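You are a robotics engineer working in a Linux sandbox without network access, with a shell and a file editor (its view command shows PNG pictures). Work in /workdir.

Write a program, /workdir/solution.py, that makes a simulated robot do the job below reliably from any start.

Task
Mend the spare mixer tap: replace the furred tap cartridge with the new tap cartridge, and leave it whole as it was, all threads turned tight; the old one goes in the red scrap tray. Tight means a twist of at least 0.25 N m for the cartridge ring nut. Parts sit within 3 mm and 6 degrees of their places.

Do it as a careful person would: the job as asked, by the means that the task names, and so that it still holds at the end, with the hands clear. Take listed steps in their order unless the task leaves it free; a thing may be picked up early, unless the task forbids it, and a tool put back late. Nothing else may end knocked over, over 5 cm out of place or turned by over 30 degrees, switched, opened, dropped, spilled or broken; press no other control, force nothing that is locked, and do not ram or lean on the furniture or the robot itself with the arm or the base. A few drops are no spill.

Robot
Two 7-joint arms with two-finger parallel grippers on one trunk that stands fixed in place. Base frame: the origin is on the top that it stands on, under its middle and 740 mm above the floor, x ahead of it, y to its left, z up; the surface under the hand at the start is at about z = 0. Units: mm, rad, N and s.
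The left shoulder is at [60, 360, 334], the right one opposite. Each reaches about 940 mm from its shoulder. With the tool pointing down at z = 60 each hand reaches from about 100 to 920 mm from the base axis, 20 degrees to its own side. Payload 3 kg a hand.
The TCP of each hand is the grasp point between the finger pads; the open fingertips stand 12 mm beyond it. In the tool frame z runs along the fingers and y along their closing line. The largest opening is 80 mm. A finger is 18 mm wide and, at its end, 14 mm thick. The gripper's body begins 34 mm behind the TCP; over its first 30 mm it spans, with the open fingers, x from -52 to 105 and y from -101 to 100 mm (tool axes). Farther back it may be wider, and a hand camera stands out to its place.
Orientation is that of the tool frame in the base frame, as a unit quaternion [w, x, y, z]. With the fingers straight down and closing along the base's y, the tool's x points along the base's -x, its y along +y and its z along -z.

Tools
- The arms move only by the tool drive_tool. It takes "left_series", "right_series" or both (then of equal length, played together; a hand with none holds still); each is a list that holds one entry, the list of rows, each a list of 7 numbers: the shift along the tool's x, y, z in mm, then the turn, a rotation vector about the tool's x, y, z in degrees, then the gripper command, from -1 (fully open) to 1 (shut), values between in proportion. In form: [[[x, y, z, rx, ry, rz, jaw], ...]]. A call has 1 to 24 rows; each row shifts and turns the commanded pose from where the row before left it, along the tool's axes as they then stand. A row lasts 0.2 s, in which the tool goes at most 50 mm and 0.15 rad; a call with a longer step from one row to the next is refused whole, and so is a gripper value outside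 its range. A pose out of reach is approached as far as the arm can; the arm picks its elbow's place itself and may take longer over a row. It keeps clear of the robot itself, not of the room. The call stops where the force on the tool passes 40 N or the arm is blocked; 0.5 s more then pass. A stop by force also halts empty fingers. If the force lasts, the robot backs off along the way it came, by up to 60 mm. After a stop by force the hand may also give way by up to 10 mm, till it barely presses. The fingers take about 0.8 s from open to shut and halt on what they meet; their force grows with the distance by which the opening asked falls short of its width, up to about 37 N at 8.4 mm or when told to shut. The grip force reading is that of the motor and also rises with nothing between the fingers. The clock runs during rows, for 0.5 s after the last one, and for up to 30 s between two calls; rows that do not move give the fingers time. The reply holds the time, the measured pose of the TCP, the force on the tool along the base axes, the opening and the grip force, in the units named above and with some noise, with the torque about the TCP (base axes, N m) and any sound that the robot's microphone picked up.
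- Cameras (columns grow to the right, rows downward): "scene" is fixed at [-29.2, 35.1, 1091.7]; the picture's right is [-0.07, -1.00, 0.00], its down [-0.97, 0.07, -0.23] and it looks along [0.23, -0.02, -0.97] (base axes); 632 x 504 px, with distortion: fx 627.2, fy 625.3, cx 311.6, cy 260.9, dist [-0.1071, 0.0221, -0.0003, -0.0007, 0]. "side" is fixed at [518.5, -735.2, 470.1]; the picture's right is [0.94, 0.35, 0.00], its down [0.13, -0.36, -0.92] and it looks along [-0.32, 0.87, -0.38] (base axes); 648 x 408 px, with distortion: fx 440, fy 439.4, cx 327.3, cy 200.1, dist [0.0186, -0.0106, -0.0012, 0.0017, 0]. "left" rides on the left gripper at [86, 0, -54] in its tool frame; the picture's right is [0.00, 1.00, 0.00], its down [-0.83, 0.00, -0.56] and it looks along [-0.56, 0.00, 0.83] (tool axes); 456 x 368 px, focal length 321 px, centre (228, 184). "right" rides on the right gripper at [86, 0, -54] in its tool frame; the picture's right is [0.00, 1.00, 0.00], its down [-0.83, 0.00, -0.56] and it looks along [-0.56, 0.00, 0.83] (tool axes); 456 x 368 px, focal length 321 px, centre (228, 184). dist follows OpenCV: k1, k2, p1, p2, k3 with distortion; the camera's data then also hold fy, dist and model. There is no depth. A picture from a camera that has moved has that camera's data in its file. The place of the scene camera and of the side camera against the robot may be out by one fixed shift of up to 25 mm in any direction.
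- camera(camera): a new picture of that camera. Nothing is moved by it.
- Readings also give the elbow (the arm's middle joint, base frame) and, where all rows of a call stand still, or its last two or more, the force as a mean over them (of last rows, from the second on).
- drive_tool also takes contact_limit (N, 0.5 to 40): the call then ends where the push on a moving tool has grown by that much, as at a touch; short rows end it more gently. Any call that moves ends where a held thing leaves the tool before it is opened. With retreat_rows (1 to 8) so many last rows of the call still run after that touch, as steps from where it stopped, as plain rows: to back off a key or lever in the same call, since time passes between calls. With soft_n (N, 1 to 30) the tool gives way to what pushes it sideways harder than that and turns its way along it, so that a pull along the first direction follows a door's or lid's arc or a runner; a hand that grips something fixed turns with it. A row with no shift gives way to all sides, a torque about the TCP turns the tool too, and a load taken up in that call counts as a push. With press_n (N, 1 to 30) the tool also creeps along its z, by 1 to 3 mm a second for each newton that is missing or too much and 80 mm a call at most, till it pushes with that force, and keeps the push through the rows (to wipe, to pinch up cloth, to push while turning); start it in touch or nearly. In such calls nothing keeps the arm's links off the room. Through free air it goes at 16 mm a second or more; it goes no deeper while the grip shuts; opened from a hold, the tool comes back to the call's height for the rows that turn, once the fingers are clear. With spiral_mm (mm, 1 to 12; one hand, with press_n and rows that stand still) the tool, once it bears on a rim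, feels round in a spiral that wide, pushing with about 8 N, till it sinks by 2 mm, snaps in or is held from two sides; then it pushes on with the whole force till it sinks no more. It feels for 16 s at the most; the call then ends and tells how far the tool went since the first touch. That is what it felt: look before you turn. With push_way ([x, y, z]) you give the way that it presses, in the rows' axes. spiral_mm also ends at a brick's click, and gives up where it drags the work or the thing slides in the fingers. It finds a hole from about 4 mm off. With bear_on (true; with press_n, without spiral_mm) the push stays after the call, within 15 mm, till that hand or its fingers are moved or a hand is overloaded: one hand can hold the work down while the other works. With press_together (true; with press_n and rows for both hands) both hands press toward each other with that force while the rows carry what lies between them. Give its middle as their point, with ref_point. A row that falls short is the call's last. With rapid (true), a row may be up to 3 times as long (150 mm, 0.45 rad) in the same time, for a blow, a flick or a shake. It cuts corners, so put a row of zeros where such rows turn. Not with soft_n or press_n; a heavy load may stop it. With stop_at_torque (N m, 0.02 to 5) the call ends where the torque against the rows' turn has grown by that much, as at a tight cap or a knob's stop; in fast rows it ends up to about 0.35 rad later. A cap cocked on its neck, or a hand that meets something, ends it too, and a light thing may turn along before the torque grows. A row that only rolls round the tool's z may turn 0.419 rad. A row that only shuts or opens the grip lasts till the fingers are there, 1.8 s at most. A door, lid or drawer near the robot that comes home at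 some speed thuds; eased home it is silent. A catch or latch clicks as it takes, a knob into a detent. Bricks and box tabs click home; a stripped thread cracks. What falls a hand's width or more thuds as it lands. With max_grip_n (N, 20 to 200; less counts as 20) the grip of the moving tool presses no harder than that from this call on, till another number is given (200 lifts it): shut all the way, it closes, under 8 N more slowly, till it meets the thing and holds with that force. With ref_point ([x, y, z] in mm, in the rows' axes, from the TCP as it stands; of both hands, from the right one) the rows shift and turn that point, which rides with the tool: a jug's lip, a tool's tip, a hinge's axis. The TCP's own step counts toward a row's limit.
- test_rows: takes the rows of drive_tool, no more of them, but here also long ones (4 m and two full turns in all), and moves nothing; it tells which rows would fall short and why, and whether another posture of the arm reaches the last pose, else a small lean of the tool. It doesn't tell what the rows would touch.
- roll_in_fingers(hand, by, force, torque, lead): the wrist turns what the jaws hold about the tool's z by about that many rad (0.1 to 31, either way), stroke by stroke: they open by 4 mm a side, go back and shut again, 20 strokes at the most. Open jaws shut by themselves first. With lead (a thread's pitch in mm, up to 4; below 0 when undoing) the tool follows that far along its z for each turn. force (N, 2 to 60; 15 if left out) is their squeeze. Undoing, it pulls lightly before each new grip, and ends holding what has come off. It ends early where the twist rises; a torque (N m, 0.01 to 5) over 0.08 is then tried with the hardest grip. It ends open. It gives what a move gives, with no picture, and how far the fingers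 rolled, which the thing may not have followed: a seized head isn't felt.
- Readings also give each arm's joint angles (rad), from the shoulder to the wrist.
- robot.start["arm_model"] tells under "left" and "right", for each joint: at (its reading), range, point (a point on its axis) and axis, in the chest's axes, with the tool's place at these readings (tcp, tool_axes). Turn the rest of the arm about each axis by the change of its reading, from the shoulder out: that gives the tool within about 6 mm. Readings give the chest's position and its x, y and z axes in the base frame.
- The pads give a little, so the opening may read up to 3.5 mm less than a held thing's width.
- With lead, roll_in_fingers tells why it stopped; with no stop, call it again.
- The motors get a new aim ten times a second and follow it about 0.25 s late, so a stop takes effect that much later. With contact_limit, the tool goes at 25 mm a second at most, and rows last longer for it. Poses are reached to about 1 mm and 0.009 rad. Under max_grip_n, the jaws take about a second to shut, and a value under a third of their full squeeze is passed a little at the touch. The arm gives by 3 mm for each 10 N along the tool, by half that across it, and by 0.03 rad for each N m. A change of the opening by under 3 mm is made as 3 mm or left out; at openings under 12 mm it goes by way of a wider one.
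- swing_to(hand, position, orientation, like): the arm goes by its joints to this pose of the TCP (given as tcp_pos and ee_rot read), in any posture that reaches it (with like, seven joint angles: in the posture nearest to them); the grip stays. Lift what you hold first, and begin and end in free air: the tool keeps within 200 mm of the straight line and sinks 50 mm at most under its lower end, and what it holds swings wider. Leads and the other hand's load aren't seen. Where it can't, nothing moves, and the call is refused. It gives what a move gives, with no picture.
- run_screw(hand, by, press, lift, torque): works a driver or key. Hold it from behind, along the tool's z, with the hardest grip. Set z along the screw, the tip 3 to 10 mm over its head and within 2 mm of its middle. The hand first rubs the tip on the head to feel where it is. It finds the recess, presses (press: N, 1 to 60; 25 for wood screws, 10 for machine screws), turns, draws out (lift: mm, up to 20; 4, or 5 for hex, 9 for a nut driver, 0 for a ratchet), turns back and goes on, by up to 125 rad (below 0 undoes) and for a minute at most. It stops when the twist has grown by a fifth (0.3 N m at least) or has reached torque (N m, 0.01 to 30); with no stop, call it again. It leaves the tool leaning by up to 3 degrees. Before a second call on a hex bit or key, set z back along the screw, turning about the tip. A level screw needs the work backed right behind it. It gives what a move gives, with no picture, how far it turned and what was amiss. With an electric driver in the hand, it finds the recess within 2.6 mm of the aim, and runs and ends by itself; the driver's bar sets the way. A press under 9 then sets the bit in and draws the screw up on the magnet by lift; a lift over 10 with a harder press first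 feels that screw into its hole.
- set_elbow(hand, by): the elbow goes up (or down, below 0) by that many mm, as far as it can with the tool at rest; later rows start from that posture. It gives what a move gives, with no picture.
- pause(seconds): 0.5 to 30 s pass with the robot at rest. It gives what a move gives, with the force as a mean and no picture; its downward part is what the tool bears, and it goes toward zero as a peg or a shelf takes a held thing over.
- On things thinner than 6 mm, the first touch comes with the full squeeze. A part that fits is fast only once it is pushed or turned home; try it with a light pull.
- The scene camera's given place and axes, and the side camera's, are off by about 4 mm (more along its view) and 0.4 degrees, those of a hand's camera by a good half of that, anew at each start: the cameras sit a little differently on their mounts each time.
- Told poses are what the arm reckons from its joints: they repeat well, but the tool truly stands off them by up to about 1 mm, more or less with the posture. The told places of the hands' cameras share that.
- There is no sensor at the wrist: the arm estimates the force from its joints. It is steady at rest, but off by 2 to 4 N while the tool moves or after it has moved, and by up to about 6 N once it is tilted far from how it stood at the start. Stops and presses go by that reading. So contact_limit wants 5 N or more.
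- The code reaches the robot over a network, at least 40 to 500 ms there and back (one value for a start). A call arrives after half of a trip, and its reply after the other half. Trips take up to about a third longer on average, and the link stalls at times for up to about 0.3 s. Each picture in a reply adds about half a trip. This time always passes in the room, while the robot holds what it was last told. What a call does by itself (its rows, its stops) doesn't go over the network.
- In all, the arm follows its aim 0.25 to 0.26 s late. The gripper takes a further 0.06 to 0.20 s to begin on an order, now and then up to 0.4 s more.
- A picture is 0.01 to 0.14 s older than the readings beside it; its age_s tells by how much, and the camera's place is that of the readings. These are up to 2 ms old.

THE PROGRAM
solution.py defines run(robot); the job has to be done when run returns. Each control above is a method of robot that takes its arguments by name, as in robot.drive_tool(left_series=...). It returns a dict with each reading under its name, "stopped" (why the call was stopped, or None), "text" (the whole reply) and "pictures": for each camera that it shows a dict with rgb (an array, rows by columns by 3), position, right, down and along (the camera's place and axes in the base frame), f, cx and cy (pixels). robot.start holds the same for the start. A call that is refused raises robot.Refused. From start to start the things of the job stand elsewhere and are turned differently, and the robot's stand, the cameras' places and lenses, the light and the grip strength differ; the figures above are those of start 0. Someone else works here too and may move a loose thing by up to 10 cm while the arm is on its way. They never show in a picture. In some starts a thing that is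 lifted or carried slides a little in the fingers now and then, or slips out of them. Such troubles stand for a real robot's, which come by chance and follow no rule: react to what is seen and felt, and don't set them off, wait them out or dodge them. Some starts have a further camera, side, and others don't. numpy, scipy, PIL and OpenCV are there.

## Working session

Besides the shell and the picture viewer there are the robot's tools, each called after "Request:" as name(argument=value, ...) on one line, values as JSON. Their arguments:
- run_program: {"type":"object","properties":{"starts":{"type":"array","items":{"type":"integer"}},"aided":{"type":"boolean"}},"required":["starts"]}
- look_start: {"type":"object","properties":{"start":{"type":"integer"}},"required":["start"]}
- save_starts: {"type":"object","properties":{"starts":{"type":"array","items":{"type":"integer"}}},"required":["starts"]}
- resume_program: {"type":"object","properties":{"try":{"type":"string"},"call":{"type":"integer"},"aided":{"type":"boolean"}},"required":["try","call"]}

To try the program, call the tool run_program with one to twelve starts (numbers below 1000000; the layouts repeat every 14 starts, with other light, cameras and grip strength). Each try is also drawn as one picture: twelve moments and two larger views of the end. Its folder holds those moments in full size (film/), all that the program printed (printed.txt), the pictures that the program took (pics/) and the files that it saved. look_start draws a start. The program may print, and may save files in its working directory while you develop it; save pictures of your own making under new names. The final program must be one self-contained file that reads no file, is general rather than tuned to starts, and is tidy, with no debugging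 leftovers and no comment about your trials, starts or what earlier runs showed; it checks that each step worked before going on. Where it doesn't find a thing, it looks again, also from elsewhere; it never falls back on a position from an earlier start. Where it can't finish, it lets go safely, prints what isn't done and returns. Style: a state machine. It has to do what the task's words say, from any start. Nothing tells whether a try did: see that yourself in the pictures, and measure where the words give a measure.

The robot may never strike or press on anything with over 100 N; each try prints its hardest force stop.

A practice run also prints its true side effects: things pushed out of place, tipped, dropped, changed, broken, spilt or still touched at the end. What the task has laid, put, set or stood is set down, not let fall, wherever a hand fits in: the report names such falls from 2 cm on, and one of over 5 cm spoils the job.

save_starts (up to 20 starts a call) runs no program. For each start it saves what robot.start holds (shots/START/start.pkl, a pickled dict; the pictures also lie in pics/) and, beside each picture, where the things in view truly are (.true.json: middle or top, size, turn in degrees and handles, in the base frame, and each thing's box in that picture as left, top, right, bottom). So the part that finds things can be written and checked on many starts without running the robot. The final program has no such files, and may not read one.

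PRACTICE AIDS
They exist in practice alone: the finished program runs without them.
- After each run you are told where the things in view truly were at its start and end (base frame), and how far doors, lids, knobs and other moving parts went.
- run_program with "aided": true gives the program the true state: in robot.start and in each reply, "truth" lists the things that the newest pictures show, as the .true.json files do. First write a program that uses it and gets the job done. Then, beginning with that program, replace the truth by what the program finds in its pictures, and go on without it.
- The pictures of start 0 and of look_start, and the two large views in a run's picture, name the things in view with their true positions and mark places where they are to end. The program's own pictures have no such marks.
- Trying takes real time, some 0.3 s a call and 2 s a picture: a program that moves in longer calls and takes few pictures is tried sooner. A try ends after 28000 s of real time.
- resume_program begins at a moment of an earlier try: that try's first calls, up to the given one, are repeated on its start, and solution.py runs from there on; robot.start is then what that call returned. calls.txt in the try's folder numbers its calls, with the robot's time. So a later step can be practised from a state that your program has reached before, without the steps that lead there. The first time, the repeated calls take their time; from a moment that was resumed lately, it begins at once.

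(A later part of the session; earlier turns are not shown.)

Request:
run_program(starts=[309,275,259,296,225,205,295,202,215,280,224,235])

```text
start 309: the program ran to its end; ended at 631 s after 408 calls; force stops 0; side effects: none; picture: runs/090_start309/film.png
truly, at the start (base frame, mm): new tap cartridge middle [250.0, 476.0, 34.0], turned -90.0 degrees; cartridge ring nut middle [354.0, 339.0, 96.0], turned 135.0 degrees; mixer lever middle [377.0, 363.0, 129.0], turned 135.0 degrees; scrap dish top [162.0, 190.0, 4.0], turned 37.0 degrees; leaflet middle [380.0, 26.0, 133.0], turned -134.0 degrees
truly, at the end (base frame, mm): new tap cartridge middle [354.0, 339.0, 95.0], turned 145.0 degrees; cartridge ring nut middle [354.0, 339.0, 96.0], turned -100.0 degrees; mixer lever middle [378.0, 363.0, 129.0], turned 135.0 degrees; furred tap cartridge middle [166.0, 212.0, 38.0], turned 54.0 degrees; scrap dish top [162.0, 190.0, 4.0], turned 37.0 degrees; third socket switch middle [356.0, -434.0, 287.0], turned to -7.0 degrees (shut -7.0, open 7.0); fourth socket switch middle [335.0, -455.0, 287.0], turned to 7.0 degrees (shut -7.0, open 7.0); leaflet middle [380.0, 26.0, 133.0], turned -134.0 degrees
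truly, parts that move: third socket switch turns from -7 (shut) to 7 (open) degrees: -7 at the start, -7 to -7 on the way, -7 at the end; fourth socket switch turns from -7 (shut) to 7 (open) degrees: 7 at the start, 7 to 7 on the way, 7 at the end; hobby tool box lid turns from 0 (shut) to 105 (open) degrees: -0 at the start, -0 to -0 on the way, -0 at the end
mount: the part has slipped
Looking for the new cartridge.
Looking for the new cartridge.
The tap has its new cartridge, and the old one is in the scrap tray.

start 275: the program ran to its end; ended at 525 s after 333 calls; force stops 0; side effects: none; picture: runs/090_start275/film.png
truly, at the start (base frame, mm): new tap cartridge middle [385.0, 228.0, 34.0], turned -133.0 degrees; cartridge ring nut middle [260.0, 140.0, 96.0], turned 180.0 degrees; mixer lever middle [260.0, 174.0, 129.0], turned 180.0 degrees; furred tap cartridge middle [260.0, 140.0, 95.0], turned 180.0 degrees; scrap dish top [185.0, -42.0, 4.0], turned -96.0 degrees; leaflet middle [619.0, 41.0, 133.0], turned -107.0 degrees; hobby tool box lid middle [684.0, 490.0, 167.0], turned to -0.0 degrees (shut 0.0, open 105.0); third socket switch middle [808.0, -405.0, 287.0], turned to -7.0 degrees (shut -7.0, open 7.0)
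truly, at the end (base frame, mm): new tap cartridge middle [259.0, 140.0, 95.0], turned 120.0 degrees; cartridge ring nut middle [260.0, 140.0, 96.0], turned -57.0 degrees; mixer lever middle [260.0, 174.0, 129.0], turned 180.0 degrees; furred tap cartridge middle [190.0, -38.0, 38.0], turned -97.0 degrees; scrap dish top [185.0, -42.0, 4.0], turned -96.0 degrees; fourth socket switch middle [808.0, -435.0, 287.0], turned to 7.0 degrees (shut -7.0, open 7.0); third socket switch middle [808.0, -405.0, 287.0], turned to -7.0 degrees (shut -7.0, open 7.0)
truly, parts that move: hobby tool box lid turns from 0 (shut) to 105 (open) degrees: -0 at the start, -0 to -0 on the way, -0 at the end; third socket switch turns from -7 (shut) to 7 (open) degrees: -7 at the start, -7 to -7 on the way, -7 at the end; fourth socket switch turns from -7 (shut) to 7 (open) degrees: 7 at the start, 7 to 7 on the way, 7 at the end
The tap has its new cartridge, and the old one is in the scrap tray.

start 259: the program ran to its end; ended at 651 s after 399 calls; force stops 0; side effects: none; picture: runs/090_start259/film.png
truly, at the start (base frame, mm): new tap cartridge middle [103.0, 79.0, 34.0], turned 28.0 degrees; cartridge ring nut middle [260.0, 140.0, 96.0], turned -180.0 degrees; mixer lever middle [260.0, 174.0, 129.0], turned -180.0 degrees; scrap dish top [255.0, -360.0, 4.0], turned -90.0 degrees; leaflet middle [553.0, -47.0, 133.0], turned -87.0 degrees; hobby tool box lid middle [684.0, 490.0, 167.0], turned to -0.0 degrees (shut 0.0, open 105.0); third socket switch middle [809.0, -405.0, 287.0], turned to -7.0 degrees (shut -7.0, open 7.0); fourth socket switch middle [809.0, -435.0, 287.0], turned to 7.0 degrees (shut -7.0, open 7.0); hobby tool box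 middle [685.0, 490.0, 62.0], turned -90.0 degrees
truly, at the end (base frame, mm): new tap cartridge middle [260.0, 140.0, 95.0], turned -106.0 degrees; cartridge ring nut middle [260.0, 140.0, 96.0], turned -79.0 degrees; mixer lever middle [260.0, 174.0, 129.0], turned -179.0 degrees; furred tap cartridge middle [245.0, -354.0, 38.0], turned 114.0 degrees; scrap dish top [255.0, -360.0, 4.0], turned -90.0 degrees; fourth socket switch middle [809.0, -435.0, 287.0], turned to 7.0 degrees (shut -7.0, open 7.0); third socket switch middle [809.0, -405.0, 287.0], turned to -7.0 degrees (shut -7.0, open 7.0)
truly, parts that move: hobby tool box lid turns from 0 (shut) to 105 (open) degrees: -0 at the start, -0 to -0 on the way, -0 at the end; third socket switch turns from -7 (shut) to 7 (open) degrees: -7 at the start, -7 to -7 on the way, -7 at the end; fourth socket switch turns from -7 (shut) to 7 (open) degrees: 7 at the start, 7 to 7 on the way, 7 at the end
Looking for the lever.
mount: the part has slipped
Looking for the lever.
Looking for the lever.
The tap has its new cartridge, and the old one is in the scrap tray.

start 296: the program ran to its end; ended at 708 s after 416 calls; force stops 0; side effects: none; picture: runs/090_start296/film.png
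truly, at the start (base frame, mm): new tap cartridge middle [336.0, 303.0, 34.0], turned -82.0 degrees; cartridge ring nut middle [210.0, 290.0, 96.0], turned -180.0 degrees; mixer lever middle [210.0, 324.0, 129.0], turned -180.0 degrees; scrap dish top [205.0, -210.0, 4.0], turned -90.0 degrees; leaflet middle [547.0, 103.0, 133.0], turned -82.0 degrees; hobby tool box lid middle [634.0, 640.0, 167.0], turned to -0.0 degrees (shut 0.0, open 105.0); third socket switch middle [759.0, -255.0, 287.0], turned to -7.0 degrees (shut -7.0, open 7.0); fourth socket switch middle [759.0, -285.0, 287.0], turned to 7.0 degrees (shut -7.0, open 7.0); hobby tool box middle [635.0, 640.0, 62.0], turned -90.0 degrees
truly, at the end (base frame, mm): new tap cartridge middle [209.0, 290.0, 95.0], turned -139.0 degrees; cartridge ring nut middle [210.0, 290.0, 96.0], turned -124.0 degrees; mixer lever middle [209.0, 323.0, 129.0], turned 180.0 degrees; furred tap cartridge middle [203.0, -211.0, 38.0], turned 106.0 degrees; scrap dish top [205.0, -210.0, 4.0], turned -90.0 degrees; fourth socket switch middle [759.0, -285.0, 287.0], turned to 7.0 degrees (shut -7.0, open 7.0); third socket switch middle [759.0, -255.0, 287.0], turned to -7.0 degrees (shut -7.0, open 7.0)
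truly, parts that move: hobby tool box lid turns from 0 (shut) to 105 (open) degrees: -0 at the start, -0 to -0 on the way, -0 at the end; third socket switch turns from -7 (shut) to 7 (open) degrees: -7 at the start, -7 to -7 on the way, -7 at the end; fourth socket switch turns from -7 (shut) to 7 (open) degrees: 7 at the start, 7 to 7 on the way, 7 at the end
The tap has its new cartridge, and the old one is in the scrap tray.

start 225: the program ran to its end; ended at 607 s after 358 calls; force stops 0; side effects: none; picture: runs/090_start225/film.png
truly, at the start (base frame, mm): new tap cartridge middle [250.0, 476.0, 34.0], turned -90.0 degrees; cartridge ring nut middle [354.0, 339.0, 96.0], turned 135.0 degrees; mixer lever middle [377.0, 363.0, 129.0], turned 135.0 degrees; scrap dish top [162.0, 190.0, 4.0], turned 37.0 degrees; leaflet middle [380.0, 26.0, 133.0], turned -134.0 degrees
truly, at the end (base frame, mm): new tap cartridge middle [353.0, 340.0, 95.0], turned 176.0 degrees; cartridge ring nut middle [354.0, 339.0, 96.0], turned -104.0 degrees; mixer lever middle [378.0, 363.0, 129.0], turned 135.0 degrees; furred tap cartridge middle [165.0, 206.0, 38.0], turned 56.0 degrees; scrap dish top [162.0, 190.0, 4.0], turned 37.0 degrees; third socket switch middle [356.0, -434.0, 287.0], turned to -7.0 degrees (shut -7.0, open 7.0); fourth socket switch middle [335.0, -455.0, 287.0], turned to 7.0 degrees (shut -7.0, open 7.0); leaflet middle [380.0, 26.0, 133.0], turned -134.0 degrees
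truly, parts that move: third socket switch turns from -7 (shut) to 7 (open) degrees: -7 at the start, -7 to -7 on the way, -7 at the end; fourth socket switch turns from -7 (shut) to 7 (open) degrees: 7 at the start, 7 to 7 on the way, 7 at the end; hobby tool box lid turns from 0 (shut) to 105 (open) degrees: -0 at the start, -0 to -0 on the way, -0 at the end
The tap has its new cartridge, and the old one is in the scrap tray.

start 205: the program ran to its end; ended at 517 s after 326 calls; force stops 0; side effects: none; picture: runs/090_start205/film.png
truly, at the start (base frame, mm): new tap cartridge middle [385.0, 228.0, 34.0], turned -133.0 degrees; cartridge ring nut middle [260.0, 140.0, 96.0], turned -180.0 degrees; mixer lever middle [260.0, 174.0, 129.0], turned -180.0 degrees; scrap dish top [185.0, -42.0, 4.0], turned -96.0 degrees; leaflet middle [619.0, 42.0, 133.0], turned -107.0 degrees; hobby tool box lid middle [684.0, 490.0, 167.0], turned to -0.0 degrees (shut 0.0, open 105.0); hobby tool box middle [685.0, 490.0, 62.0], turned -90.0 degrees
truly, at the end (base frame, mm): new tap cartridge middle [260.0, 140.0, 95.0], turned 128.0 degrees; cartridge ring nut middle [260.0, 140.0, 96.0], turned -72.0 degrees; mixer lever middle [259.0, 174.0, 129.0], turned -179.0 degrees; furred tap cartridge middle [192.0, -37.0, 38.0], turned 142.0 degrees; scrap dish top [185.0, -42.0, 4.0], turned -96.0 degrees; fourth socket switch middle [809.0, -435.0, 287.0], turned to 7.0 degrees (shut -7.0, open 7.0); third socket switch middle [809.0, -405.0, 287.0], turned to -7.0 degrees (shut -7.0, open 7.0)
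truly, parts that move: hobby tool box lid turns from 0 (shut) to 105 (open) degrees: -0 at the start, -0 to -0 on the way, -0 at the end; third socket switch turns from -7 (shut) to 7 (open) degrees: -7 at the start, -7 to -7 on the way, -7 at the end; fourth socket switch turns from -7 (shut) to 7 (open) degrees: 7 at the start, 7 to 7 on the way, 7 at the end
The tap has its new cartridge, and the old one is in the scrap tray.

start 295: the program ran to its end; ended at 666 s after 369 calls; force stops 1, the hardest at 40 N; side effects: none; picture: runs/090_start295/film.png
truly, at the start (base frame, mm): new tap cartridge middle [250.0, 476.0, 34.0], turned -90.0 degrees; cartridge ring nut middle [354.0, 339.0, 96.0], turned 135.0 degrees; mixer lever middle [377.0, 363.0, 129.0], turned 135.0 degrees; furred tap cartridge middle [354.0, 339.0, 95.0], turned 135.0 degrees; scrap dish top [162.0, 190.0, 4.0], turned 37.0 degrees; leaflet middle [380.0, 26.0, 133.0], turned -134.0 degrees
truly, at the end (base frame, mm): new tap cartridge middle [354.0, 339.0, 95.0], turned 173.0 degrees; cartridge ring nut middle [354.0, 339.0, 96.0], turned -111.0 degrees; mixer lever middle [378.0, 363.0, 129.0], turned 134.0 degrees; furred tap cartridge middle [165.0, 203.0, 38.0], turned 49.0 degrees; scrap dish top [162.0, 190.0, 4.0], turned 37.0 degrees; leaflet middle [380.0, 26.0, 133.0], turned -134.0 degrees; third socket switch middle [356.0, -434.0, 287.0], turned to -7.0 degrees (shut -7.0, open 7.0); fourth socket switch middle [335.0, -455.0, 287.0], turned to 7.0 degrees (shut -7.0, open 7.0)
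truly, parts that move: third socket switch turns from -7 (shut) to 7 (open) degrees: -7 at the start, -7 to -7 on the way, -7 at the end; fourth socket switch turns from -7 (shut) to 7 (open) degrees: 7 at the start, 7 to 7 on the way, 7 at the end; hobby tool box lid turns from 0 (shut) to 105 (open) degrees: -0 at the start, -0 to -0 on the way, -0 at the end
The tap has its new cartridge, and the old one is in the scrap tray.

start 202: the program ran to its end; ended at 576 s after 335 calls; force stops 0; side effects: none; picture: runs/090_start202/film.png
truly, at the start (base frame, mm): new tap cartridge middle [193.0, -54.0, 34.0], turned -52.0 degrees; cartridge ring nut middle [260.0, 140.0, 96.0], turned -180.0 degrees; mixer lever middle [260.0, 174.0, 129.0], turned -180.0 degrees; scrap dish top [255.0, -360.0, 4.0], turned -90.0 degrees; third socket switch middle [809.0, -405.0, 287.0], turned to -7.0 degrees (shut -7.0, open 7.0); fourth socket switch middle [809.0, -435.0, 287.0], turned to 7.0 degrees (shut -7.0, open 7.0); leaflet middle [564.0, 37.0, 133.0], turned -98.0 degrees; hobby tool box lid middle [684.0, 490.0, 167.0], turned to -0.0 degrees (shut 0.0, open 105.0)
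truly, at the end (base frame, mm): new tap cartridge middle [260.0, 139.0, 95.0], turned -3.0 degrees; cartridge ring nut middle [260.0, 140.0, 96.0], turned 45.0 degrees; mixer lever middle [259.0, 173.0, 129.0], turned -179.0 degrees; furred tap cartridge middle [250.0, -359.0, 38.0], turned 115.0 degrees; scrap dish top [255.0, -360.0, 4.0], turned -90.0 degrees; fourth socket switch middle [809.0, -435.0, 287.0], turned to 7.0 degrees (shut -7.0, open 7.0); third socket switch middle [809.0, -405.0, 287.0], turned to -7.0 degrees (shut -7.0, open 7.0)
truly, parts that move: third socket switch turns from -7 (shut) to 7 (open) degrees: -7 at the start, -7 to -7 on the way, -7 at the end; fourth socket switch turns from -7 (shut) to 7 (open) degrees: 7 at the start, 7 to 7 on the way, 7 at the end; hobby tool box lid turns from 0 (shut) to 105 (open) degrees: -0 at the start, -0 to -0 on the way, -0 at the end
The tap has its new cartridge, and the old one is in the scrap tray.

start 215: the program ran to its end; ended at 707 s after 431 calls; force stops 0; side effects: none; picture: runs/090_start215/film.png
truly, at the start (base frame, mm): new tap cartridge middle [127.0, 31.0, 34.0], turned 96.0 degrees; cartridge ring nut middle [260.0, 240.0, 96.0], turned -180.0 degrees; mixer lever middle [260.0, 274.0, 129.0], turned -180.0 degrees; scrap dish top [255.0, -260.0, 4.0], turned -90.0 degrees; leaflet middle [632.0, 128.0, 133.0], turned -105.0 degrees; hobby tool box lid middle [684.0, 590.0, 167.0], turned to -0.0 degrees (shut 0.0, open 105.0)
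truly, at the end (base frame, mm): new tap cartridge middle [259.0, 240.0, 95.0], turned -23.0 degrees; cartridge ring nut middle [260.0, 240.0, 96.0], turned -71.0 degrees; mixer lever middle [259.0, 273.0, 129.0], turned -180.0 degrees; furred tap cartridge middle [243.0, -262.0, 38.0], turned 147.0 degrees; scrap dish top [255.0, -260.0, 4.0], turned -90.0 degrees; fourth socket switch middle [809.0, -335.0, 287.0], turned to 7.0 degrees (shut -7.0, open 7.0); third socket switch middle [809.0, -305.0, 287.0], turned to -7.0 degrees (shut -7.0, open 7.0)
truly, parts that move: hobby tool box lid turns from 0 (shut) to 105 (open) degrees: -0 at the start, -0 to -0 on the way, -0 at the end; fourth socket switch turns from -7 (shut) to 7 (open) degrees: 7 at the start, 7 to 7 on the way, 7 at the end; third socket switch turns from -7 (shut) to 7 (open) degrees: -7 at the start, -7 to -7 on the way, -7 at the end
mount: the part has slipped
Looking for the new cartridge.
fetch: the part has slipped
Looking for the ring nut.
The tap has its new cartridge, and the old one is in the scrap tray.

start 280: the program ran to its end; ended at 669 s after 373 calls; force stops 0; side effects: none; picture: runs/090_start280/film.png
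truly, at the start (base frame, mm): new tap cartridge middle [171.0, -5.0, 34.0], turned -99.0 degrees; cartridge ring nut middle [260.0, 240.0, 96.0], turned 180.0 degrees; mixer lever middle [260.0, 274.0, 129.0], turned 180.0 degrees; scrap dish top [255.0, -260.0, 4.0], turned -90.0 degrees; hobby tool box lid middle [684.0, 590.0, 167.0], turned to -0.0 degrees (shut 0.0, open 105.0); leaflet middle [572.0, 45.0, 133.0], turned -94.0 degrees; hobby tool box middle [685.0, 590.0, 62.0], turned -90.0 degrees; third socket switch middle [808.0, -305.0, 287.0], turned to -7.0 degrees (shut -7.0, open 7.0); fourth socket switch middle [808.0, -335.0, 287.0], turned to 7.0 degrees (shut -7.0, open 7.0)
truly, at the end (base frame, mm): new tap cartridge middle [260.0, 240.0, 95.0], turned 175.0 degrees; cartridge ring nut middle [260.0, 240.0, 96.0], turned -69.0 degrees; mixer lever middle [260.0, 274.0, 129.0], turned 180.0 degrees; furred tap cartridge middle [241.0, -265.0, 38.0], turned 143.0 degrees; scrap dish top [255.0, -260.0, 4.0], turned -90.0 degrees; fourth socket switch middle [808.0, -335.0, 287.0], turned to 7.0 degrees (shut -7.0, open 7.0); third socket switch middle [808.0, -305.0, 287.0], turned to -7.0 degrees (shut -7.0, open 7.0)
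truly, parts that move: hobby tool box lid turns from 0 (shut) to 105 (open) degrees: -0 at the start, -0 to -0 on the way, -0 at the end; third socket switch turns from -7 (shut) to 7 (open) degrees: -7 at the start, -7 to -7 on the way, -7 at the end; fourth socket switch turns from -7 (shut) to 7 (open) degrees: 7 at the start, 7 to 7 on the way, 7 at the end
fetch: the part has slipped
Looking for the new cartridge.
fetch: the part has slipped
Looking for the lever.
The tap has its new cartridge, and the old one is in the scrap tray.

start 224: the program ran to its end; ended at 573 s after 345 calls; force stops 0; side effects: none; picture: runs/090_start224/film.png
truly, at the start (base frame, mm): new tap cartridge middle [171.0, -5.0, 34.0], turned -99.0 degrees; cartridge ring nut middle [260.0, 240.0, 96.0], turned 180.0 degrees; mixer lever middle [260.0, 274.0, 129.0], turned 180.0 degrees; scrap dish top [255.0, -260.0, 4.0], turned -90.0 degrees; leaflet middle [572.0, 45.0, 133.0], turned -94.0 degrees; hobby tool box lid middle [684.0, 590.0, 167.0], turned to -0.0 degrees (shut 0.0, open 105.0); third socket switch middle [808.0, -305.0, 287.0], turned to -7.0 degrees (shut -7.0, open 7.0); fourth socket switch middle [808.0, -335.0, 287.0], turned to 7.0 degrees (shut -7.0, open 7.0)
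truly, at the end (base frame, mm): new tap cartridge middle [261.0, 240.0, 95.0], turned -61.0 degrees; cartridge ring nut middle [260.0, 240.0, 96.0], turned -68.0 degrees; mixer lever middle [260.0, 274.0, 130.0], turned -179.0 degrees; furred tap cartridge middle [243.0, -260.0, 38.0], turned 156.0 degrees; scrap dish top [255.0, -260.0, 4.0], turned -90.0 degrees; fourth socket switch middle [808.0, -335.0, 287.0], turned to 7.0 degrees (shut -7.0, open 7.0); third socket switch middle [808.0, -305.0, 287.0], turned to -7.0 degrees (shut -7.0, open 7.0)
truly, parts that move: hobby tool box lid turns from 0 (shut) to 105 (open) degrees: -0 at the start, -0 to -0 on the way, -0 at the end; third socket switch turns from -7 (shut) to 7 (open) degrees: -7 at the start, -7 to -7 on the way, -7 at the end; fourth socket switch turns from -7 (shut) to 7 (open) degrees: 7 at the start, 7 to 7 on the way, 7 at the end
Looking for the new cartridge.
The tap has its new cartridge, and the old one is in the scrap tray.

start 235: the program ran to its end; ended at 494 s after 338 calls; force stops 0; side effects: none; picture: runs/090_start235/film.png
truly, at the start (base frame, mm): new tap cartridge middle [280.0, 215.0, 34.0], turned -126.0 degrees; cartridge ring nut middle [354.0, 339.0, 96.0], turned 135.0 degrees; mixer lever middle [377.0, 363.0, 129.0], turned 135.0 degrees; scrap dish top [158.0, 157.0, 4.0], turned -112.0 degrees; leaflet middle [417.0, 32.0, 133.0], turned -151.0 degrees
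truly, at the end (base frame, mm): cartridge ring nut middle [354.0, 339.0, 97.0], turned -98.0 degrees; mixer lever middle [377.0, 364.0, 129.0], turned 135.0 degrees; furred tap cartridge middle [154.0, 160.0, 38.0], turned 62.0 degrees; scrap dish top [158.0, 157.0, 4.0], turned -112.0 degrees; leaflet middle [417.0, 32.0, 133.0], turned -151.0 degrees
truly, parts that move: hobby tool box lid turns from 0 (shut) to 105 (open) degrees: -0 at the start, -0 to -0 on the way, -0 at the end
The tap has its new cartridge, and the old one is in the scrap tray.
```

```bash
cd /workdir/runs; grep -n -B6 -A8 -i "force" 090_start295/dbg.txt | cut -c1-260 | head -60; for s in 259 309 224; do echo == $s; grep -E "^[0-9]+ t|PRINT|guesses|confirm|see_again" 090_start$s/dbg.txt | grep -v " pic " | cut -c1-200; done
```

```text
47-  63 set_e l t83 [351.3 340.6 160.9] 33.1 -0.2 F[-1.8  0.6 -0.2] Mz-0.14 o41.2 g32 q3 0.7  ['left hand out of reach, approached as far as the arm can: row 1']
48-  65 drive l t86 [415.5 554.4 160. ] 39.9 -0.5 F[-1.   0.2 -1.5] Mz-0.14 o41.2 g32 q3 0.4  
49-  66 drive l t88 [415.8 554.2  53.3] 39.9 -0.4 F[-1.4  0.1 -0.8] Mz0.05 o41.2 g32 q3 0.3  
50-  67 drive l t90 [416.2 553.7  55.6] 39.9 -0.4 F[-1.6  0.4 -1.2] Mz0.0 o41.2 g32 q3 0.3  
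51-  68 pic left ['touch_down', 'park'] 
52-    68 see_held  [ 0.3  1.  14.2] up -0.1 share 0.06
53:  69 drive l t94 [416.3 553.6  15.6] 39.9 0.1 F[-1.2 -1.7  1. ] Mz0.03 o41.2 g32 q3 0.2 stopped in row 15 (left hand): the force on the tool changed 
54-  70 drive l t96 [416.3 553.6  15.6] 39.9 0.1 F[-1.2 -1.8  0.8] Mz0.04 o41.2 g19 q3 0.2  
55-  71 drive l t98 [416.3 553.6  15.5] 39.9 0.1 F[-1.2 -1.7  0.8] Mz0.03 o67.2 g0 q3 0.2  
56-  72 drive l t99 [416.  553.7  50.1] 39.9 0.1 F[-0.7  0.4  0.2] Mz-0.18 o67.2 g0 q3 0.3  
57-  73 drive l t101 [416.  553.3 105.4] 39.9 0.1 F[-1.6  0.9 -0.6] Mz-0.11 o67.2 g0 q3 0.5  
58-73 t101 UNSCREW ring nut left
59-  74 drive l t102 [416.1 553.2 105.2] 39.9 0.1 F[-1.6  0.8 -0.6] Mz-0.1 o74.2 g0 q3 0.5  
60-  76 drive l t108 [351.  340.8 162.4] -114.1 -0.1 F[-0.4  0.1  0.7] Mz-0.2 o74.2 g0 q3 0.6  
61-  77 set_e l t109 [351.9 340.3 162.4] -113.9 0.1 F[-0.8  0.1  0.8] Mz-0.16 o74.2 g0 q3 0.6  ['left hand out of reach, approached as far as the arm can: row 1']
--
157-  168 drive l t291 [166.4 172.6  96.6] -88.4 -25.1 F[-0.1  1.1 -0.8] Mz-0.1 o23.0 g32 q3 1.2  
158-  169 set_e l t293 [166.4 172.6  96.3] -88.4 -25.1 F[-0.7  0.8 -0.9] Mz-0.05 o23.0 g32 q3 0.7  
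159-  170 pic left ['scrap', 'g'] 
160-  171 drive l t295 [164.8 176.9  96.6] -88.3 -25.2 F[-1.   1.3  0.3] Mz-0.17 o23.0 g32 q3 1.1  
161-  172 pic left ['touch_down', 'scrap'] 
162-    172 see_held  [-0.5 -0.8 51.3] up 0.4 share 0.48
163:  173 drive l t300 [165.  177.1  57.2] -88.4 -25.1 F[-0.3 -0.3 -0.5] Mz-0.09 o23.0 g31 q3 1.5 stopped in row 15 (left hand): the force on the tool changed 
164-  174 drive l t301 [164.9 177.1  57.1] -88.4 -25.1 F[-0.3 -0.3 -0.3] Mz-0.08 o23.0 g20 q3 1.5  
165-  175 drive l t303 [164.9 177.1  57.1] -88.4 -25.1 F[-0.3 -0.3  0. ] Mz-0.08 o49.3 g0 q3 1.5  
166-  176 drive l t304 [165.3 162.2  88.6] -88.4 -25.1 F[-0.3  0.5  0.5] Mz-0.26 o49.3 g0 q3 1.2  
167-  177 drive l t306 [165.5 162.  119.5] -88.4 -25.1 F[-1.   1.  -0.2] Mz-0.29 o49.3 g0 q3 1.0  
168-  178 pic left ['scrap', 'g'] 
169-    178 shows_in_tray True  share 0.48
170-178 t306 FETCH new cartridge left
171-  179 drive l t310 [165.5 162.  119.4] -88.4 -25.2 F[-1.   1.  -0.2] Mz-0.29 o58.2 g0 q3 1.0  
--
260-  254 set_e l t445 [353.  339.6 162.4] 6.3 -0.4 F[-0.8 -0.2  0.6] Mz-0.1 o49.3 g31 q3 0.5  
261-  255 pic left ['mount', 'g'] 
262-    255 see_held  [ 0.3  0.3 13. ] up -0.3 share 0.07
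263-  256 drive l t448 [353.  338.7 147.4] 6.3 -0.4 F[-0.7 -0.4  0.3] Mz-0.09 o49.3 g31 q3 0.6  
264-  257 drive l t449 [351.7 340.4 146.9] 6.3 -0.1 F[-0.8 -0.7  0.1] Mz-0.07 o49.3 g32 q3 0.7  
265-  258 drive l t450 [352.1 339.  147.7] 6.3 -0.1 F[-0.8 -0.5 -0.1] Mz-0.1 o49.3 g32 q3 0.7  
266:  259 drive l t454 [351.5 339.3 102.4] 6.3 -0.1 F[-1.6 -0.7  0.6] Mz-0.06 o49.3 g32 q3 0.8 stopped in row 16 (left hand): the force on the tool changed 
267-  260 drive l t456 [351.5 339.3 102.4] 6.3 -0.1 F[-4.1 -0.6  8.2] Mz-0.09 o49.3 g31 q3 0.8  
268-  261 drive l t458 [351.5 339.3 102.4] 6.3 -0.1 F[-2.8 -0.6  4.8] Mz-0.09 o49.3 g31 q3 0.8  
269-  262 drive l t459 [351.5 339.3 102.4] 6.3 -0.1 F[-1.2 -0.6  1. ] Mz-0.08 o49.3 g20 q3 0.8  
270-  263 drive l t462 [351.5 339.3 102.3] 6.3 -0.1 F[-1.2 -0.7  0.8] Mz-0.09 o75.3 g0 q3 0.8  
271-  264 drive l t463 [351.4 339.  136.9] 6.3 -0.1 F[-2.1  0.   1.1] Mz-0.16 o75.3 g0 q3 0.7  
272-  265 drive l t464 [351.  339.1 166.6] 6.3 -0.1 F[-1.6  0.5 -0.5] Mz-0.13 o75.3 g0 q3 0.7  
273-  266 pic left ['check_seat', 'g'] 
274-    266 see_on_tap  [351.5 340.   87. ] 45.3 share 0.53
--
326-  317 drive l t566 [353.1 339.7  97.6] -114.2 0.0 F[-4.9  0.1  8.5] Mz-0.09 o49.3 g31 q3 0.8  
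327-  318 drive l t567 [353.1 339.7  97.6] -114.1 0.0 F[-2.5  0.3  1.4] Mz-0.11 o49.3 g31 q3 0.8  
328-  319 drive l t569 [353.1 339.7  97.6] -114.1 0.0 F[-2.   0.8  0.6] Mz-0.09 o49.3 g20 q3 0.8  
329-  320 drive l t570 [352.8 339.7  97.7] -114.1 0.0 F[-1.9  0.8  0.4] Mz-0.14 o66.4 g0 q3 0.8  
330-  321 drive l t572 [352.8 340.2  97.4] 6.3 -0.1 F[-0.6  0.6  0.6] Mz-0.16 o66.4 g0 q3 1.2  
331-  322 drive l t575 [353.  339.4  97.3] 6.1 -0.1 F[-0.2 -2.2  0.9] Mz-0.12 o48.7 g32 q3 1.2  
332:  323 drive l t577 [353.2 339.4  97. ] -32.2 -0.2 F[-5.  -2.2  5.3] Mz-0.21 o48.7 g32 q3 1.1 stopped in row 6 (left hand): the force on the tool passed i ['stops so far: 1, the hardest at 40 N']
333-  324 drive l t578 [353.2 339.3  97.1] -32.2 -0.1 F[-3.  -2.5  0.3] Mz-0.12 o48.7 g32 q3 1.1  ['stops so far: 1, the hardest at 40 N']
334-  325 drive l t580 [353.2 339.3  97.1] -32.0 -0.1 F[-1.4 -0.5  2.7] Mz-0.11 o49.0 g19 q3 1.1  ['stops so far: 1, the hardest at 40 N']
335-  326 drive l t582 [353.1 339.3  97.1] -32.0 -0.1 F[-1.6 -0.2 -0. ] Mz-0.01 o65.8 g0 q3 1.1  ['stops so far: 1, the hardest at 40 N']
336-  327 drive l t583 [352.7 339.3  99.5] 6.3 -0.1 F[-1.6 -1.1  0.4] Mz-0.11 o65.8 g0 q3 1.2  ['stops so far: 1, the hardest at 40 N']
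337-  328 drive l t584 [353.  339.3  97.3] 5.8 -0.1 F[-1.1 -1.   0.4] Mz-0.08 o65.8 g0 q3 1.2  ['stops so far: 1, the hardest at 40 N']
== 259
0 t0 SURVEY  
18 t54 MEASURE_TAP  right
52 t77 FETCH lever right
    56 see_again True lever [260.  139.4 113.5] h90 t0 share 0.41
61 t94 PARK lever right
70 t110 UNSCREW ring nut right
142 t230 PARK ring nut right
153 t249 FETCH old cartridge right
    157 see_again True old cartridge [260.  139.4  61. ] h90 t0 share 0.56
162 t263 SCRAP old cartridge right
175 t281 FETCH new cartridge right
    181 see_again True new cartridge [102.2  78.7   0. ] h-0 t0 share 0.51
    184 see_again True new cartridge [102.4  78.9   0. ] h-0 t0 share 0.52
188 t304 MOUNT new cartridge right
208 t332 FETCH ring nut right
    212 see_again True ring nut [379.9 290.4   0. ] h-114 t0 share 0.54
    215 see_again True ring nut [380.  290.5  -0. ] h-113 t0 share 0.43
219 t348 MOUNT ring nut right
233 t369 TIGHTEN ring nut right
298 t490 FETCH lever right
    302 see_again True lever [248.  -58.9   0. ] h60 t0 share 0.41
    305 see_again False lever [248.  -58.9   0. ] h60 t0 share -0.08
   PRINT Looking for the lever.
306 t501 SEARCH lever right
    310 guesses  [([167.0, -72.0, 0.0], 0), ([161.0, 85.0, 21.0], 90), ([394.0, -57.0, 27.0], 177)] share -0.04
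    314 confirm  lever [167.  -72.4   0. ] h80 t0 share 0.42
314 t513 FETCH lever right
    318 see_again True lever [167.  -72.4   0. ] h80 t0 share 0.44
    320 see_again True lever [167.3 -72.2   0. ] h80 t0 share 0.43
324 t531 MOUNT lever right
   PRINT mount: the part has slipped
326 t533 RECOVER lever right
   PRINT Looking for the lever.
330 t539 SEARCH lever right
    334 guesses  [([200.0, -64.0, 21.0], 90)] share 0.05
    338 confirm  lever [203.4 -61.5  20.7] h-31 t90 share 0.35
338 t548 FETCH lever right
    342 see_again True lever [203.4 -60.6  20.7] h-32 t90 share 0.42
    344 see_again True lever [204.  -60.5  20.7] h-33 t90 share 0.48
348 t565 MOUNT lever right
348 t565 PARK lever right
   PRINT Looking for the lever.
357 t582 SEARCH lever right
    361 guesses  [([260.0, -44.0, 0.0], 0), ([260.0, -44.0, 0.0], 0), ([185.0, 110.0, 21.0], 90)] share 0.54
    365 confirm  lever [259.8 -43.8   0. ] h14 t0 share 0.38
365 t597 FETCH lever right
    369 see_again True lever [259.7 -44.4   0. ] h14 t0 share 0.52
    372 see_again True lever [260.2 -44.1   0. ] h14 t0 share 0.47
376 t618 MOUNT lever right
393 t641 INSPECT  right
   PRINT The tap has its new cartridge, and the old one is in the scrap tray.
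== 309
0 t0 SURVEY  
12 t12 MEASURE_TAP  left
47 t34 FETCH lever left
    52 see_again True lever [354.1 340.5 113.5] h45 t0 share 0.40
56 t57 PARK lever left
66 t75 UNSCREW ring nut left
135 t197 PARK ring nut left
147 t217 FETCH old cartridge left
    152 see_again True old cartridge [354.1 340.5  61. ] h45 t0 share 0.50
156 t232 SCRAP old cartridge left
171 t252 FETCH new cartridge left
    178 see_again True new cartridge [250.1 477.1   0. ] h-2 t0 share 0.55
    181 see_again True new cartridge [250.3 477.    0. ] h-2 t0 share 0.52
185 t273 MOUNT new cartridge left
185 t273 PARK new cartridge left
195 t291 FETCH new cartridge left
    199 see_again True new cartridge [645.5 517.1   0. ] h8 t0 share 0.59
    201 see_again True new cartridge [645.6 517.    0. ] h6 t0 share 0.58
206 t308 MOUNT new cartridge left
   PRINT mount: the part has slipped
208 t310 RECOVER new cartridge left
   PRINT Looking for the new cartridge.
212 t315 SEARCH new cartridge left
    216 guesses  [([648.0, 492.0, 17.0], 90), ([644.0, 518.0, 17.0], 90)] share 0.18
    220 confirm  new cartridge [649.2 491.7  17.3] h9 t90 share 0.56
220 t324 FETCH new cartridge left
    224 see_again True new cartridge [649.1 492.   17.3] h9 t90 share 0.58
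    226 see_again True new cartridge [649.  491.4  17.3] h9 t90 share 0.43
230 t340 MOUNT new cartridge left
230 t340 PARK new cartridge left
   PRINT Looking for the new cartridge.
239 t358 SEARCH new cartridge left
    245 guesses  [([578.0, 639.0, 0.0], 0)] share 0.08
    249 confirm  new cartridge [578.1 639.2   0. ] h1 t0 share 0.46
249 t370 FETCH new cartridge left
    253 see_again True new cartridge [578.4 639.7   0. ] h1 t0 share 0.48
    255 see_again True new cartridge [578.5 639.8   0. ] h-2 t0 share 0.53
260 t391 MOUNT new cartridge left
277 t416 FETCH ring nut left
    283 see_again True ring nut [585.4 410.9   0. ] h16 t0 share 0.50
    285 see_again True ring nut [585.  410.7   0. ] h18 t0 share 0.44
289 t434 MOUNT ring nut left
308 t460 TIGHTEN ring nut left
375 t585 FETCH lever left
    380 see_again True lever [487.5 530.2   0. ] h20 t0 share 0.47
    382 see_again True lever [490.3 530.7   0. ] h20 t0 share 0.32
387 t603 MOUNT lever left
403 t625 INSPECT  left
   PRINT The tap has its new cartridge, and the old one is in the scrap tray.
== 224
0 t0 SURVEY  
18 t53 MEASURE_TAP  right
53 t81 FETCH lever right
    57 see_again True lever [261.1 240.6 113.5] h90 t0 share 0.42
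61 t98 PARK lever right
70 t114 UNSCREW ring nut right
137 t232 PARK ring nut right
147 t250 FETCH old cartridge right
    151 see_again True old cartridge [261.1 240.6  61. ] h90 t0 share 0.55
155 t264 SCRAP old cartridge right
167 t281 FETCH new cartridge right
    172 see_again True new cartridge [172.1  -3.7   0. ] h0 t0 share 0.57
    174 see_again False new cartridge [172.1  -3.7   0. ] h0 t0 share 0.09
   PRINT Looking for the new cartridge.
175 t296 SEARCH new cartridge right
    179 guesses  [([255.0, 39.0, 0.0], 0)] share -0.07
    184 confirm  new cartridge [254.7  40.4   0. ] h1 t0 share 0.39
184 t306 FETCH new cartridge right
    188 see_again True new cartridge [254.8  40.2   0. ] h-1 t0 share 0.58
    190 see_again True new cartridge [254.9  40.3   0. ] h-1 t0 share 0.61
195 t327 MOUNT new cartridge right
213 t353 FETCH ring nut right
    218 see_again True ring nut [151.7 135.3   0. ] h-117 t0 share 0.46
    221 see_again True ring nut [151.2 135.1   0. ] h-118 t0 share 0.49
225 t371 MOUNT ring nut right
242 t395 TIGHTEN ring nut right
309 t520 FETCH lever right
    313 see_again True lever [320.2  75.5   0. ] h52 t0 share 0.43
    315 see_again True lever [320.3  75.9   0. ] h51 t0 share 0.39
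320 t536 MOUNT lever right
339 t562 INSPECT  right
   PRINT The tap has its new cartridge, and the old one is in the scrap tray.
```

```bash
cd /workdir/runs; sed -n '275,362p' 090_start295/dbg.txt | cut -c1-170
```

```text
    266 check_seat True  share 0.53
266 t464 TIGHTEN ring nut left
  267 drive l t466 [351.1 339.1 166.5] 6.3 -0.1 F[-1.6  0.6 -0.5] Mz-0.13 o75.3 g0 q3 0.7  
  268 set_e l t468 [351.2 339.1 166.5] 6.3 -0.1 F[-1.7  0.5 -0.6] Mz-0.06 o75.3 g0 q3 0.7  ['left hand out of reach, approached as far as the arm can: row 1']
  270 drive l t469 [352.9 339.2 167.6] 6.3 -0.1 F[-1.5  0.3 -0.5] Mz-0.14 o75.3 g0 q3 0.7  
  271 set_e l t471 [352.9 339.3 167.5] 6.3 -0.1 F[-1.7  0.4 -0.4] Mz-0.13 o75.3 g0 q3 0.6  ['left hand out of reach, approached as far as the arm can: row 1']
  272 drive l t474 [352.5 339.1 102.9] 6.3 -0.1 F[-1.5 -0.1  0.3] Mz-0.11 o75.3 g0 q3 0.8  
  273 drive l t476 [353.3 339.6 101.6] 5.7 -0.1 F[-1.2 -0.1  0.4] Mz-0.08 o75.3 g0 q3 0.8  
  274 drive l t478 [353.2 339.4 101.5] 5.7 -0.1 F[-1.2 -0.3  0.5] Mz-0.04 o49.3 g32 q3 0.8  
  275 drive l t481 [352.8 339.2 101. ] -114.2 0.2 F[-7.4 -5.2  9.6] Mz-0.04 o49.3 g31 q3 0.8  
  276 drive l t482 [352.8 339.2 101. ] -114.0 0.3 F[-1.7 -1.3  1.8] Mz-0.12 o49.3 g31 q3 0.8  
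  277 drive l t484 [352.8 339.2 101. ] -113.9 0.3 F[-1.7 -0.9  1.7] Mz-0.07 o49.3 g20 q3 0.8  
  278 drive l t486 [352.8 339.2 101. ] -113.9 0.3 F[-1.6 -0.9  1.6] Mz-0.09 o66.4 g0 q3 0.8  
  279 drive l t488 [353.2 339.2 101.1] 6.4 0.1 F[-1.7 -0.3  0.9] Mz-0.12 o66.4 g0 q3 1.2  
  280 drive l t490 [353.2 339.3 101. ] 6.1 0.1 F[-1.9 -0.   1.1] Mz-0.13 o49.3 g32 q3 1.2  
  281 drive l t494 [352.7 339.  100.4] -114.2 0.2 F[-3.4  0.   5.3] Mz-0.07 o49.3 g31 q3 0.7  
  282 drive l t495 [352.7 339.  100.4] -114.0 0.2 F[-1.8  0.   1.5] Mz-0.12 o49.3 g31 q3 0.8  
  283 drive l t496 [352.7 339.  100.4] -114.0 0.2 F[-1.5  0.6  0.7] Mz-0.09 o49.3 g20 q3 0.8  
  284 drive l t498 [352.7 339.  100.4] -114.0 0.2 F[-1.5  0.6  0.5] Mz-0.07 o66.4 g0 q3 0.8  
  285 drive l t500 [353.4 339.5 100.6] 6.1 0.1 F[-0.8 -0.5 -0.1] Mz-0.2 o66.4 g0 q3 1.2  
  286 drive l t503 [353.  339.2 100.5] 6.2 0.1 F[-0.7  0.2 -0.1] Mz-0.18 o48.7 g32 q3 1.2  
  287 drive l t506 [352.8 339.3 100.2] -114.3 0.2 F[-5.2 -2.1  8.7] Mz-0.06 o48.7 g32 q3 0.8  
  288 drive l t507 [352.8 339.3 100.3] -114.2 0.2 F[-2.4 -1.5  1.6] Mz-0.13 o48.7 g32 q3 0.8  
  289 drive l t508 [352.8 339.3 100.3] -114.0 0.2 F[-2.1 -1.1  0.9] Mz-0.07 o48.7 g20 q3 0.8  
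  290 drive l t510 [352.8 339.3 100.2] -114.0 0.2 F[-1.9 -1.   0.7] Mz-0.09 o65.8 g0 q3 0.8  
  291 drive l t512 [352.7 339.7 100.4] 6.4 0.1 F[-1.5 -0.2  0.7] Mz-0.18 o65.8 g0 q3 1.2  
  292 drive l t515 [352.8 339.2 100.3] 5.8 0.0 F[-1.5 -0.4  0.7] Mz-0.18 o49.3 g31 q3 1.2  
  293 drive l t518 [352.8 339.3  99.7] -114.4 -0.3 F[-3.8  1.   7.8] Mz0.0 o49.3 g32 q3 0.8  
  294 drive l t519 [352.8 339.3  99.7] -114.2 -0.2 F[-1.1  0.4 -0.1] Mz-0.08 o49.3 g32 q3 0.8  
  295 drive l t520 [352.8 339.3  99.7] -114.1 -0.3 F[-1.2  0.3 -0.1] Mz-0.04 o49.3 g20 q3 0.8  
  296 drive l t522 [352.8 339.3  99.7] -114.1 -0.2 F[-1.2  0.3 -0.1] Mz-0.04 o66.4 g0 q3 0.8  
  297 drive l t524 [352.6 339.1 100. ] 6.5 0.1 F[-0.5 -0.4  0.7] Mz-0.01 o66.4 g0 q3 1.2  
  298 drive l t527 [352.6 339.2  99.9] 6.1 -0.0 F[-0.6 -0.2  0.8] Mz-0.03 o49.0 g32 q3 1.2  
  299 drive l t530 [353.1 339.4  99.1] -114.4 0.1 F[-5.7 -0.9  9.3] Mz-0.13 o49.0 g32 q3 0.8  
  300 drive l t531 [353.  339.5  99.1] -114.2 0.1 F[-1.9 -0.7  0.7] Mz-0.13 o49.0 g32 q3 0.8  
  301 drive l t533 [353.  339.5  99.1] -114.1 0.1 F[-1.9 -0.   0.9] Mz-0.18 o49.3 g20 q3 0.8  
  302 drive l t534 [353.  339.5  99.1] -114.1 0.1 F[-1.6 -0.   0.8] Mz-0.14 o66.4 g0 q3 0.8  
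  303 drive l t536 [353.  339.2  99. ] 6.5 0.0 F[-2.6  0.   0.6] Mz0.03 o66.4 g0 q3 1.2  
  304 drive l t539 [352.9 339.2  98.8] 6.0 0.0 F[-2.8  0.1  0.6] Mz0.03 o48.7 g31 q3 1.2  
  305 drive l t542 [353.  339.5  98.1] -114.4 0.1 F[-2.7  0.6  5. ] Mz0.0 o48.7 g32 q3 0.7  
  306 drive l t543 [353.  339.5  98.1] -114.2 0.1 F[-1.3  0.6  1.2] Mz-0.07 o48.7 g32 q3 0.7  
  307 drive l t544 [353.  339.5  98.1] -114.1 0.1 F[-1.4 -0.2  1. ] Mz-0.07 o48.7 g20 q3 0.8  
  308 drive l t546 [353.  339.5  98.1] -114.1 0.1 F[-1.8  0.   1.1] Mz-0.12 o65.8 g0 q3 0.8  
  309 drive l t548 [352.9 340.   98.3] 6.5 -0.1 F[-1.   0.9  0. ] Mz-0.11 o65.8 g0 q3 1.2  
  310 drive l t551 [353.  339.4  98.2] 6.1 -0.1 F[-1.1  0.5  0.5] Mz-0.13 o49.3 g32 q3 1.2  
  311 drive l t554 [353.  339.5  97.7] -114.3 0.0 F[-3.1  1.2  5.3] Mz-0.13 o49.3 g32 q3 0.8  
  312 drive l t555 [353.  339.5  97.7] -114.1 0.0 F[-1.1  2.   0.7] Mz-0.11 o49.3 g32 q3 0.8  
  313 drive l t557 [353.  339.5  97.7] -114.0 0.0 F[-1.3  0.9  1. ] Mz-0.11 o49.3 g20 q3 0.8  
  314 drive l t558 [353.  339.5  97.6] -114.0 0.0 F[-1.3  0.8  0.8] Mz-0.11 o66.4 g0 q3 0.8  
  315 drive l t560 [352.6 340.   98.2] 6.4 -0.0 F[-0.3  0.6  1.5] Mz-0.09 o66.4 g0 q3 1.2  
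  316 drive l t563 [352.8 339.4  98.2] 5.8 0.1 F[-1.6 -1.2  2.1] Mz-0.07 o49.3 g31 q3 1.2  
  317 drive l t566 [353.1 339.7  97.6] -114.2 0.0 F[-4.9  0.1  8.5] Mz-0.09 o49.3 g31 q3 0.8  
  318 drive l t567 [353.1 339.7  97.6] -114.1 0.0 F[-2.5  0.3  1.4] Mz-0.11 o49.3 g31 q3 0.8  
  319 drive l t569 [353.1 339.7  97.6] -114.1 0.0 F[-2.   0.8  0.6] Mz-0.09 o49.3 g20 q3 0.8  
  320 drive l t570 [352.8 339.7  97.7] -114.1 0.0 F[-1.9  0.8  0.4] Mz-0.14 o66.4 g0 q3 0.8  
  321 drive l t572 [352.8 340.2  97.4] 6.3 -0.1 F[-0.6  0.6  0.6] Mz-0.16 o66.4 g0 q3 1.2  
  322 drive l t575 [353.  339.4  97.3] 6.1 -0.1 F[-0.2 -2.2  0.9] Mz-0.12 o48.7 g32 q3 1.2  
  323 drive l t577 [353.2 339.4  97. ] -32.2 -0.2 F[-5.  -2.2  5.3] Mz-0.21 o48.7 g32 q3 1.1 stopped in row 6 (left hand): the force on the tool passed i ['stops so far: 
  324 drive l t578 [353.2 339.3  97.1] -32.2 -0.1 F[-3.  -2.5  0.3] Mz-0.12 o48.7 g32 q3 1.1  ['stops so far: 1, the hardest at 40 N']
  325 drive l t580 [353.2 339.3  97.1] -32.0 -0.1 F[-1.4 -0.5  2.7] Mz-0.11 o49.0 g19 q3 1.1  ['stops so far: 1, the hardest at 40 N']
  326 drive l t582 [353.1 339.3  97.1] -32.0 -0.1 F[-1.6 -0.2 -0. ] Mz-0.01 o65.8 g0 q3 1.1  ['stops so far: 1, the hardest at 40 N']
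  327 drive l t583 [352.7 339.3  99.5] 6.3 -0.1 F[-1.6 -1.1  0.4] Mz-0.11 o65.8 g0 q3 1.2  ['stops so far: 1, the hardest at 40 N']
  328 drive l t584 [353.  339.3  97.3] 5.8 -0.1 F[-1.1 -1.   0.4] Mz-0.08 o65.8 g0 q3 1.2  ['stops so far: 1, the hardest at 40 N']
  329 drive l t587 [353.  339.4  97.2] 5.8 -0.1 F[-1.1 -1.   0.5] Mz-0.07 o49.3 g32 q3 1.2  ['stops so far: 1, the hardest at 40 N']
  330 roll_ l t603 [353.2 339.2  96.6] -23.2 -0.0 F[-0.4  0.8  0.5] Mz-0.04 o74.5 g0 q3 0.9 the twist at the wrist rose to the torque asked for ['stops so far: 1, the har
    330 roll True  
  331 drive l t605 [353.2 339.2  96.6] -23.2 -0.0 F[-0.6  0.6  0.6] Mz-0.04 o80.1 g0 q3 0.9  ['stops so far: 1, the hardest at 40 N']
  332 drive l t606 [353.1 339.6 131.9] -23.2 0.1 F[-1.1 -0.1  0.5] Mz-0.11 o80.1 g0 q3 0.8  ['stops so far: 1, the hardest at 40 N']
  333 drive l t608 [352.6 339.5 161.6] -23.1 -0.0 F[-0.4 -0.1  1. ] Mz-0.21 o80.1 g0 q3 0.8  ['stops so far: 1, the hardest at 40 N']
  334 set_e l t609 [353.  339.5 161.8] -23.2 -0.0 F[-0.9 -0.1  0.8] Mz-0.15 o80.1 g0 q3 0.7  ['left hand out of reach, approached as far as the arm can: row 1', 'stops so
  335 pic left ['check_seat', 'g'] 
    335 see_on_tap  [351.7 340.2  84.5] 45.3 share 0.49
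    335 check_seat True  share 0.49
335 t609 FETCH lever left
  336 drive l t612 [353.  339.6 161.8] -23.1 -0.0 F[-0.8 -0.1  0.8] Mz-0.15 o75.9 g0 q3 0.7  ['stops so far: 1, the hardest at 40 N']
  337 set_e l t613 [353.2 339.6 161.9] -23.2 -0.2 F[-1.2  0.   0.8] Mz-0.15 o75.9 g0 q3 0.6  ['left hand out of reach, approached as far as the arm can: row 1', 'stops so
  339 drive l t616 [415.5 554.3 103.2] 39.9 -0.4 F[0.5 0.3 0.5] Mz-0.03 o75.9 g0 q3 0.5  ['stops so far: 1, the hardest at 40 N']
  340 drive l t617 [415.8 554.1 105.8] 40.3 0.1 F[0.4 0.7 0. ] Mz-0.11 o75.9 g0 q3 0.5  ['stops so far: 1, the hardest at 40 N']
  341 pic left ['see_again', 'g'] 
    341 see_again True lever [414.8 553.2   0. ] h53 t0 share 0.45
  342 drive l t622 [415.4 553.   42.6] 41.2 -0.1 F[-0.5 -0.4  0.2] Mz-0.1 o75.9 g0 q3 0.3  ['stops so far: 1, the hardest at 40 N']
  343 pic left ['see_again', 'g'] 
    343 see_again True lever [416.7 555.9   0. ] h53 t0 share 0.37
  344 drive l t625 [417.8 555.7  14.5] 40.7 -0.0 F[-1.3  0.6  1.6] Mz-0.08 o75.9 g0 q3 0.2  ['stops so far: 1, the hardest at 40 N']
  345 drive l t626 [416.4 555.3  14.5] 40.7 -0.0 F[-1.2  0.6  1.3] Mz-0.09 o75.9 g0 q3 0.2  ['stops so far: 1, the hardest at 40 N']
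  346 drive l t629 [416.5 555.2  14.4] 40.7 -0.0 F[-1.2  0.5  1.4] Mz-0.09 o41.2 g32 q3 0.2  ['stops so far: 1, the hardest at 40 N']
  347 drive l t631 [416.2 556.1  54.6] 40.7 -0.0 F[-0.8  0.  -0.9] Mz-0.19 o41.2 g32 q3 0.4  ['stops so far: 1, the hardest at 40 N']
  348 pic left ['lift', 'fetch'] 
```

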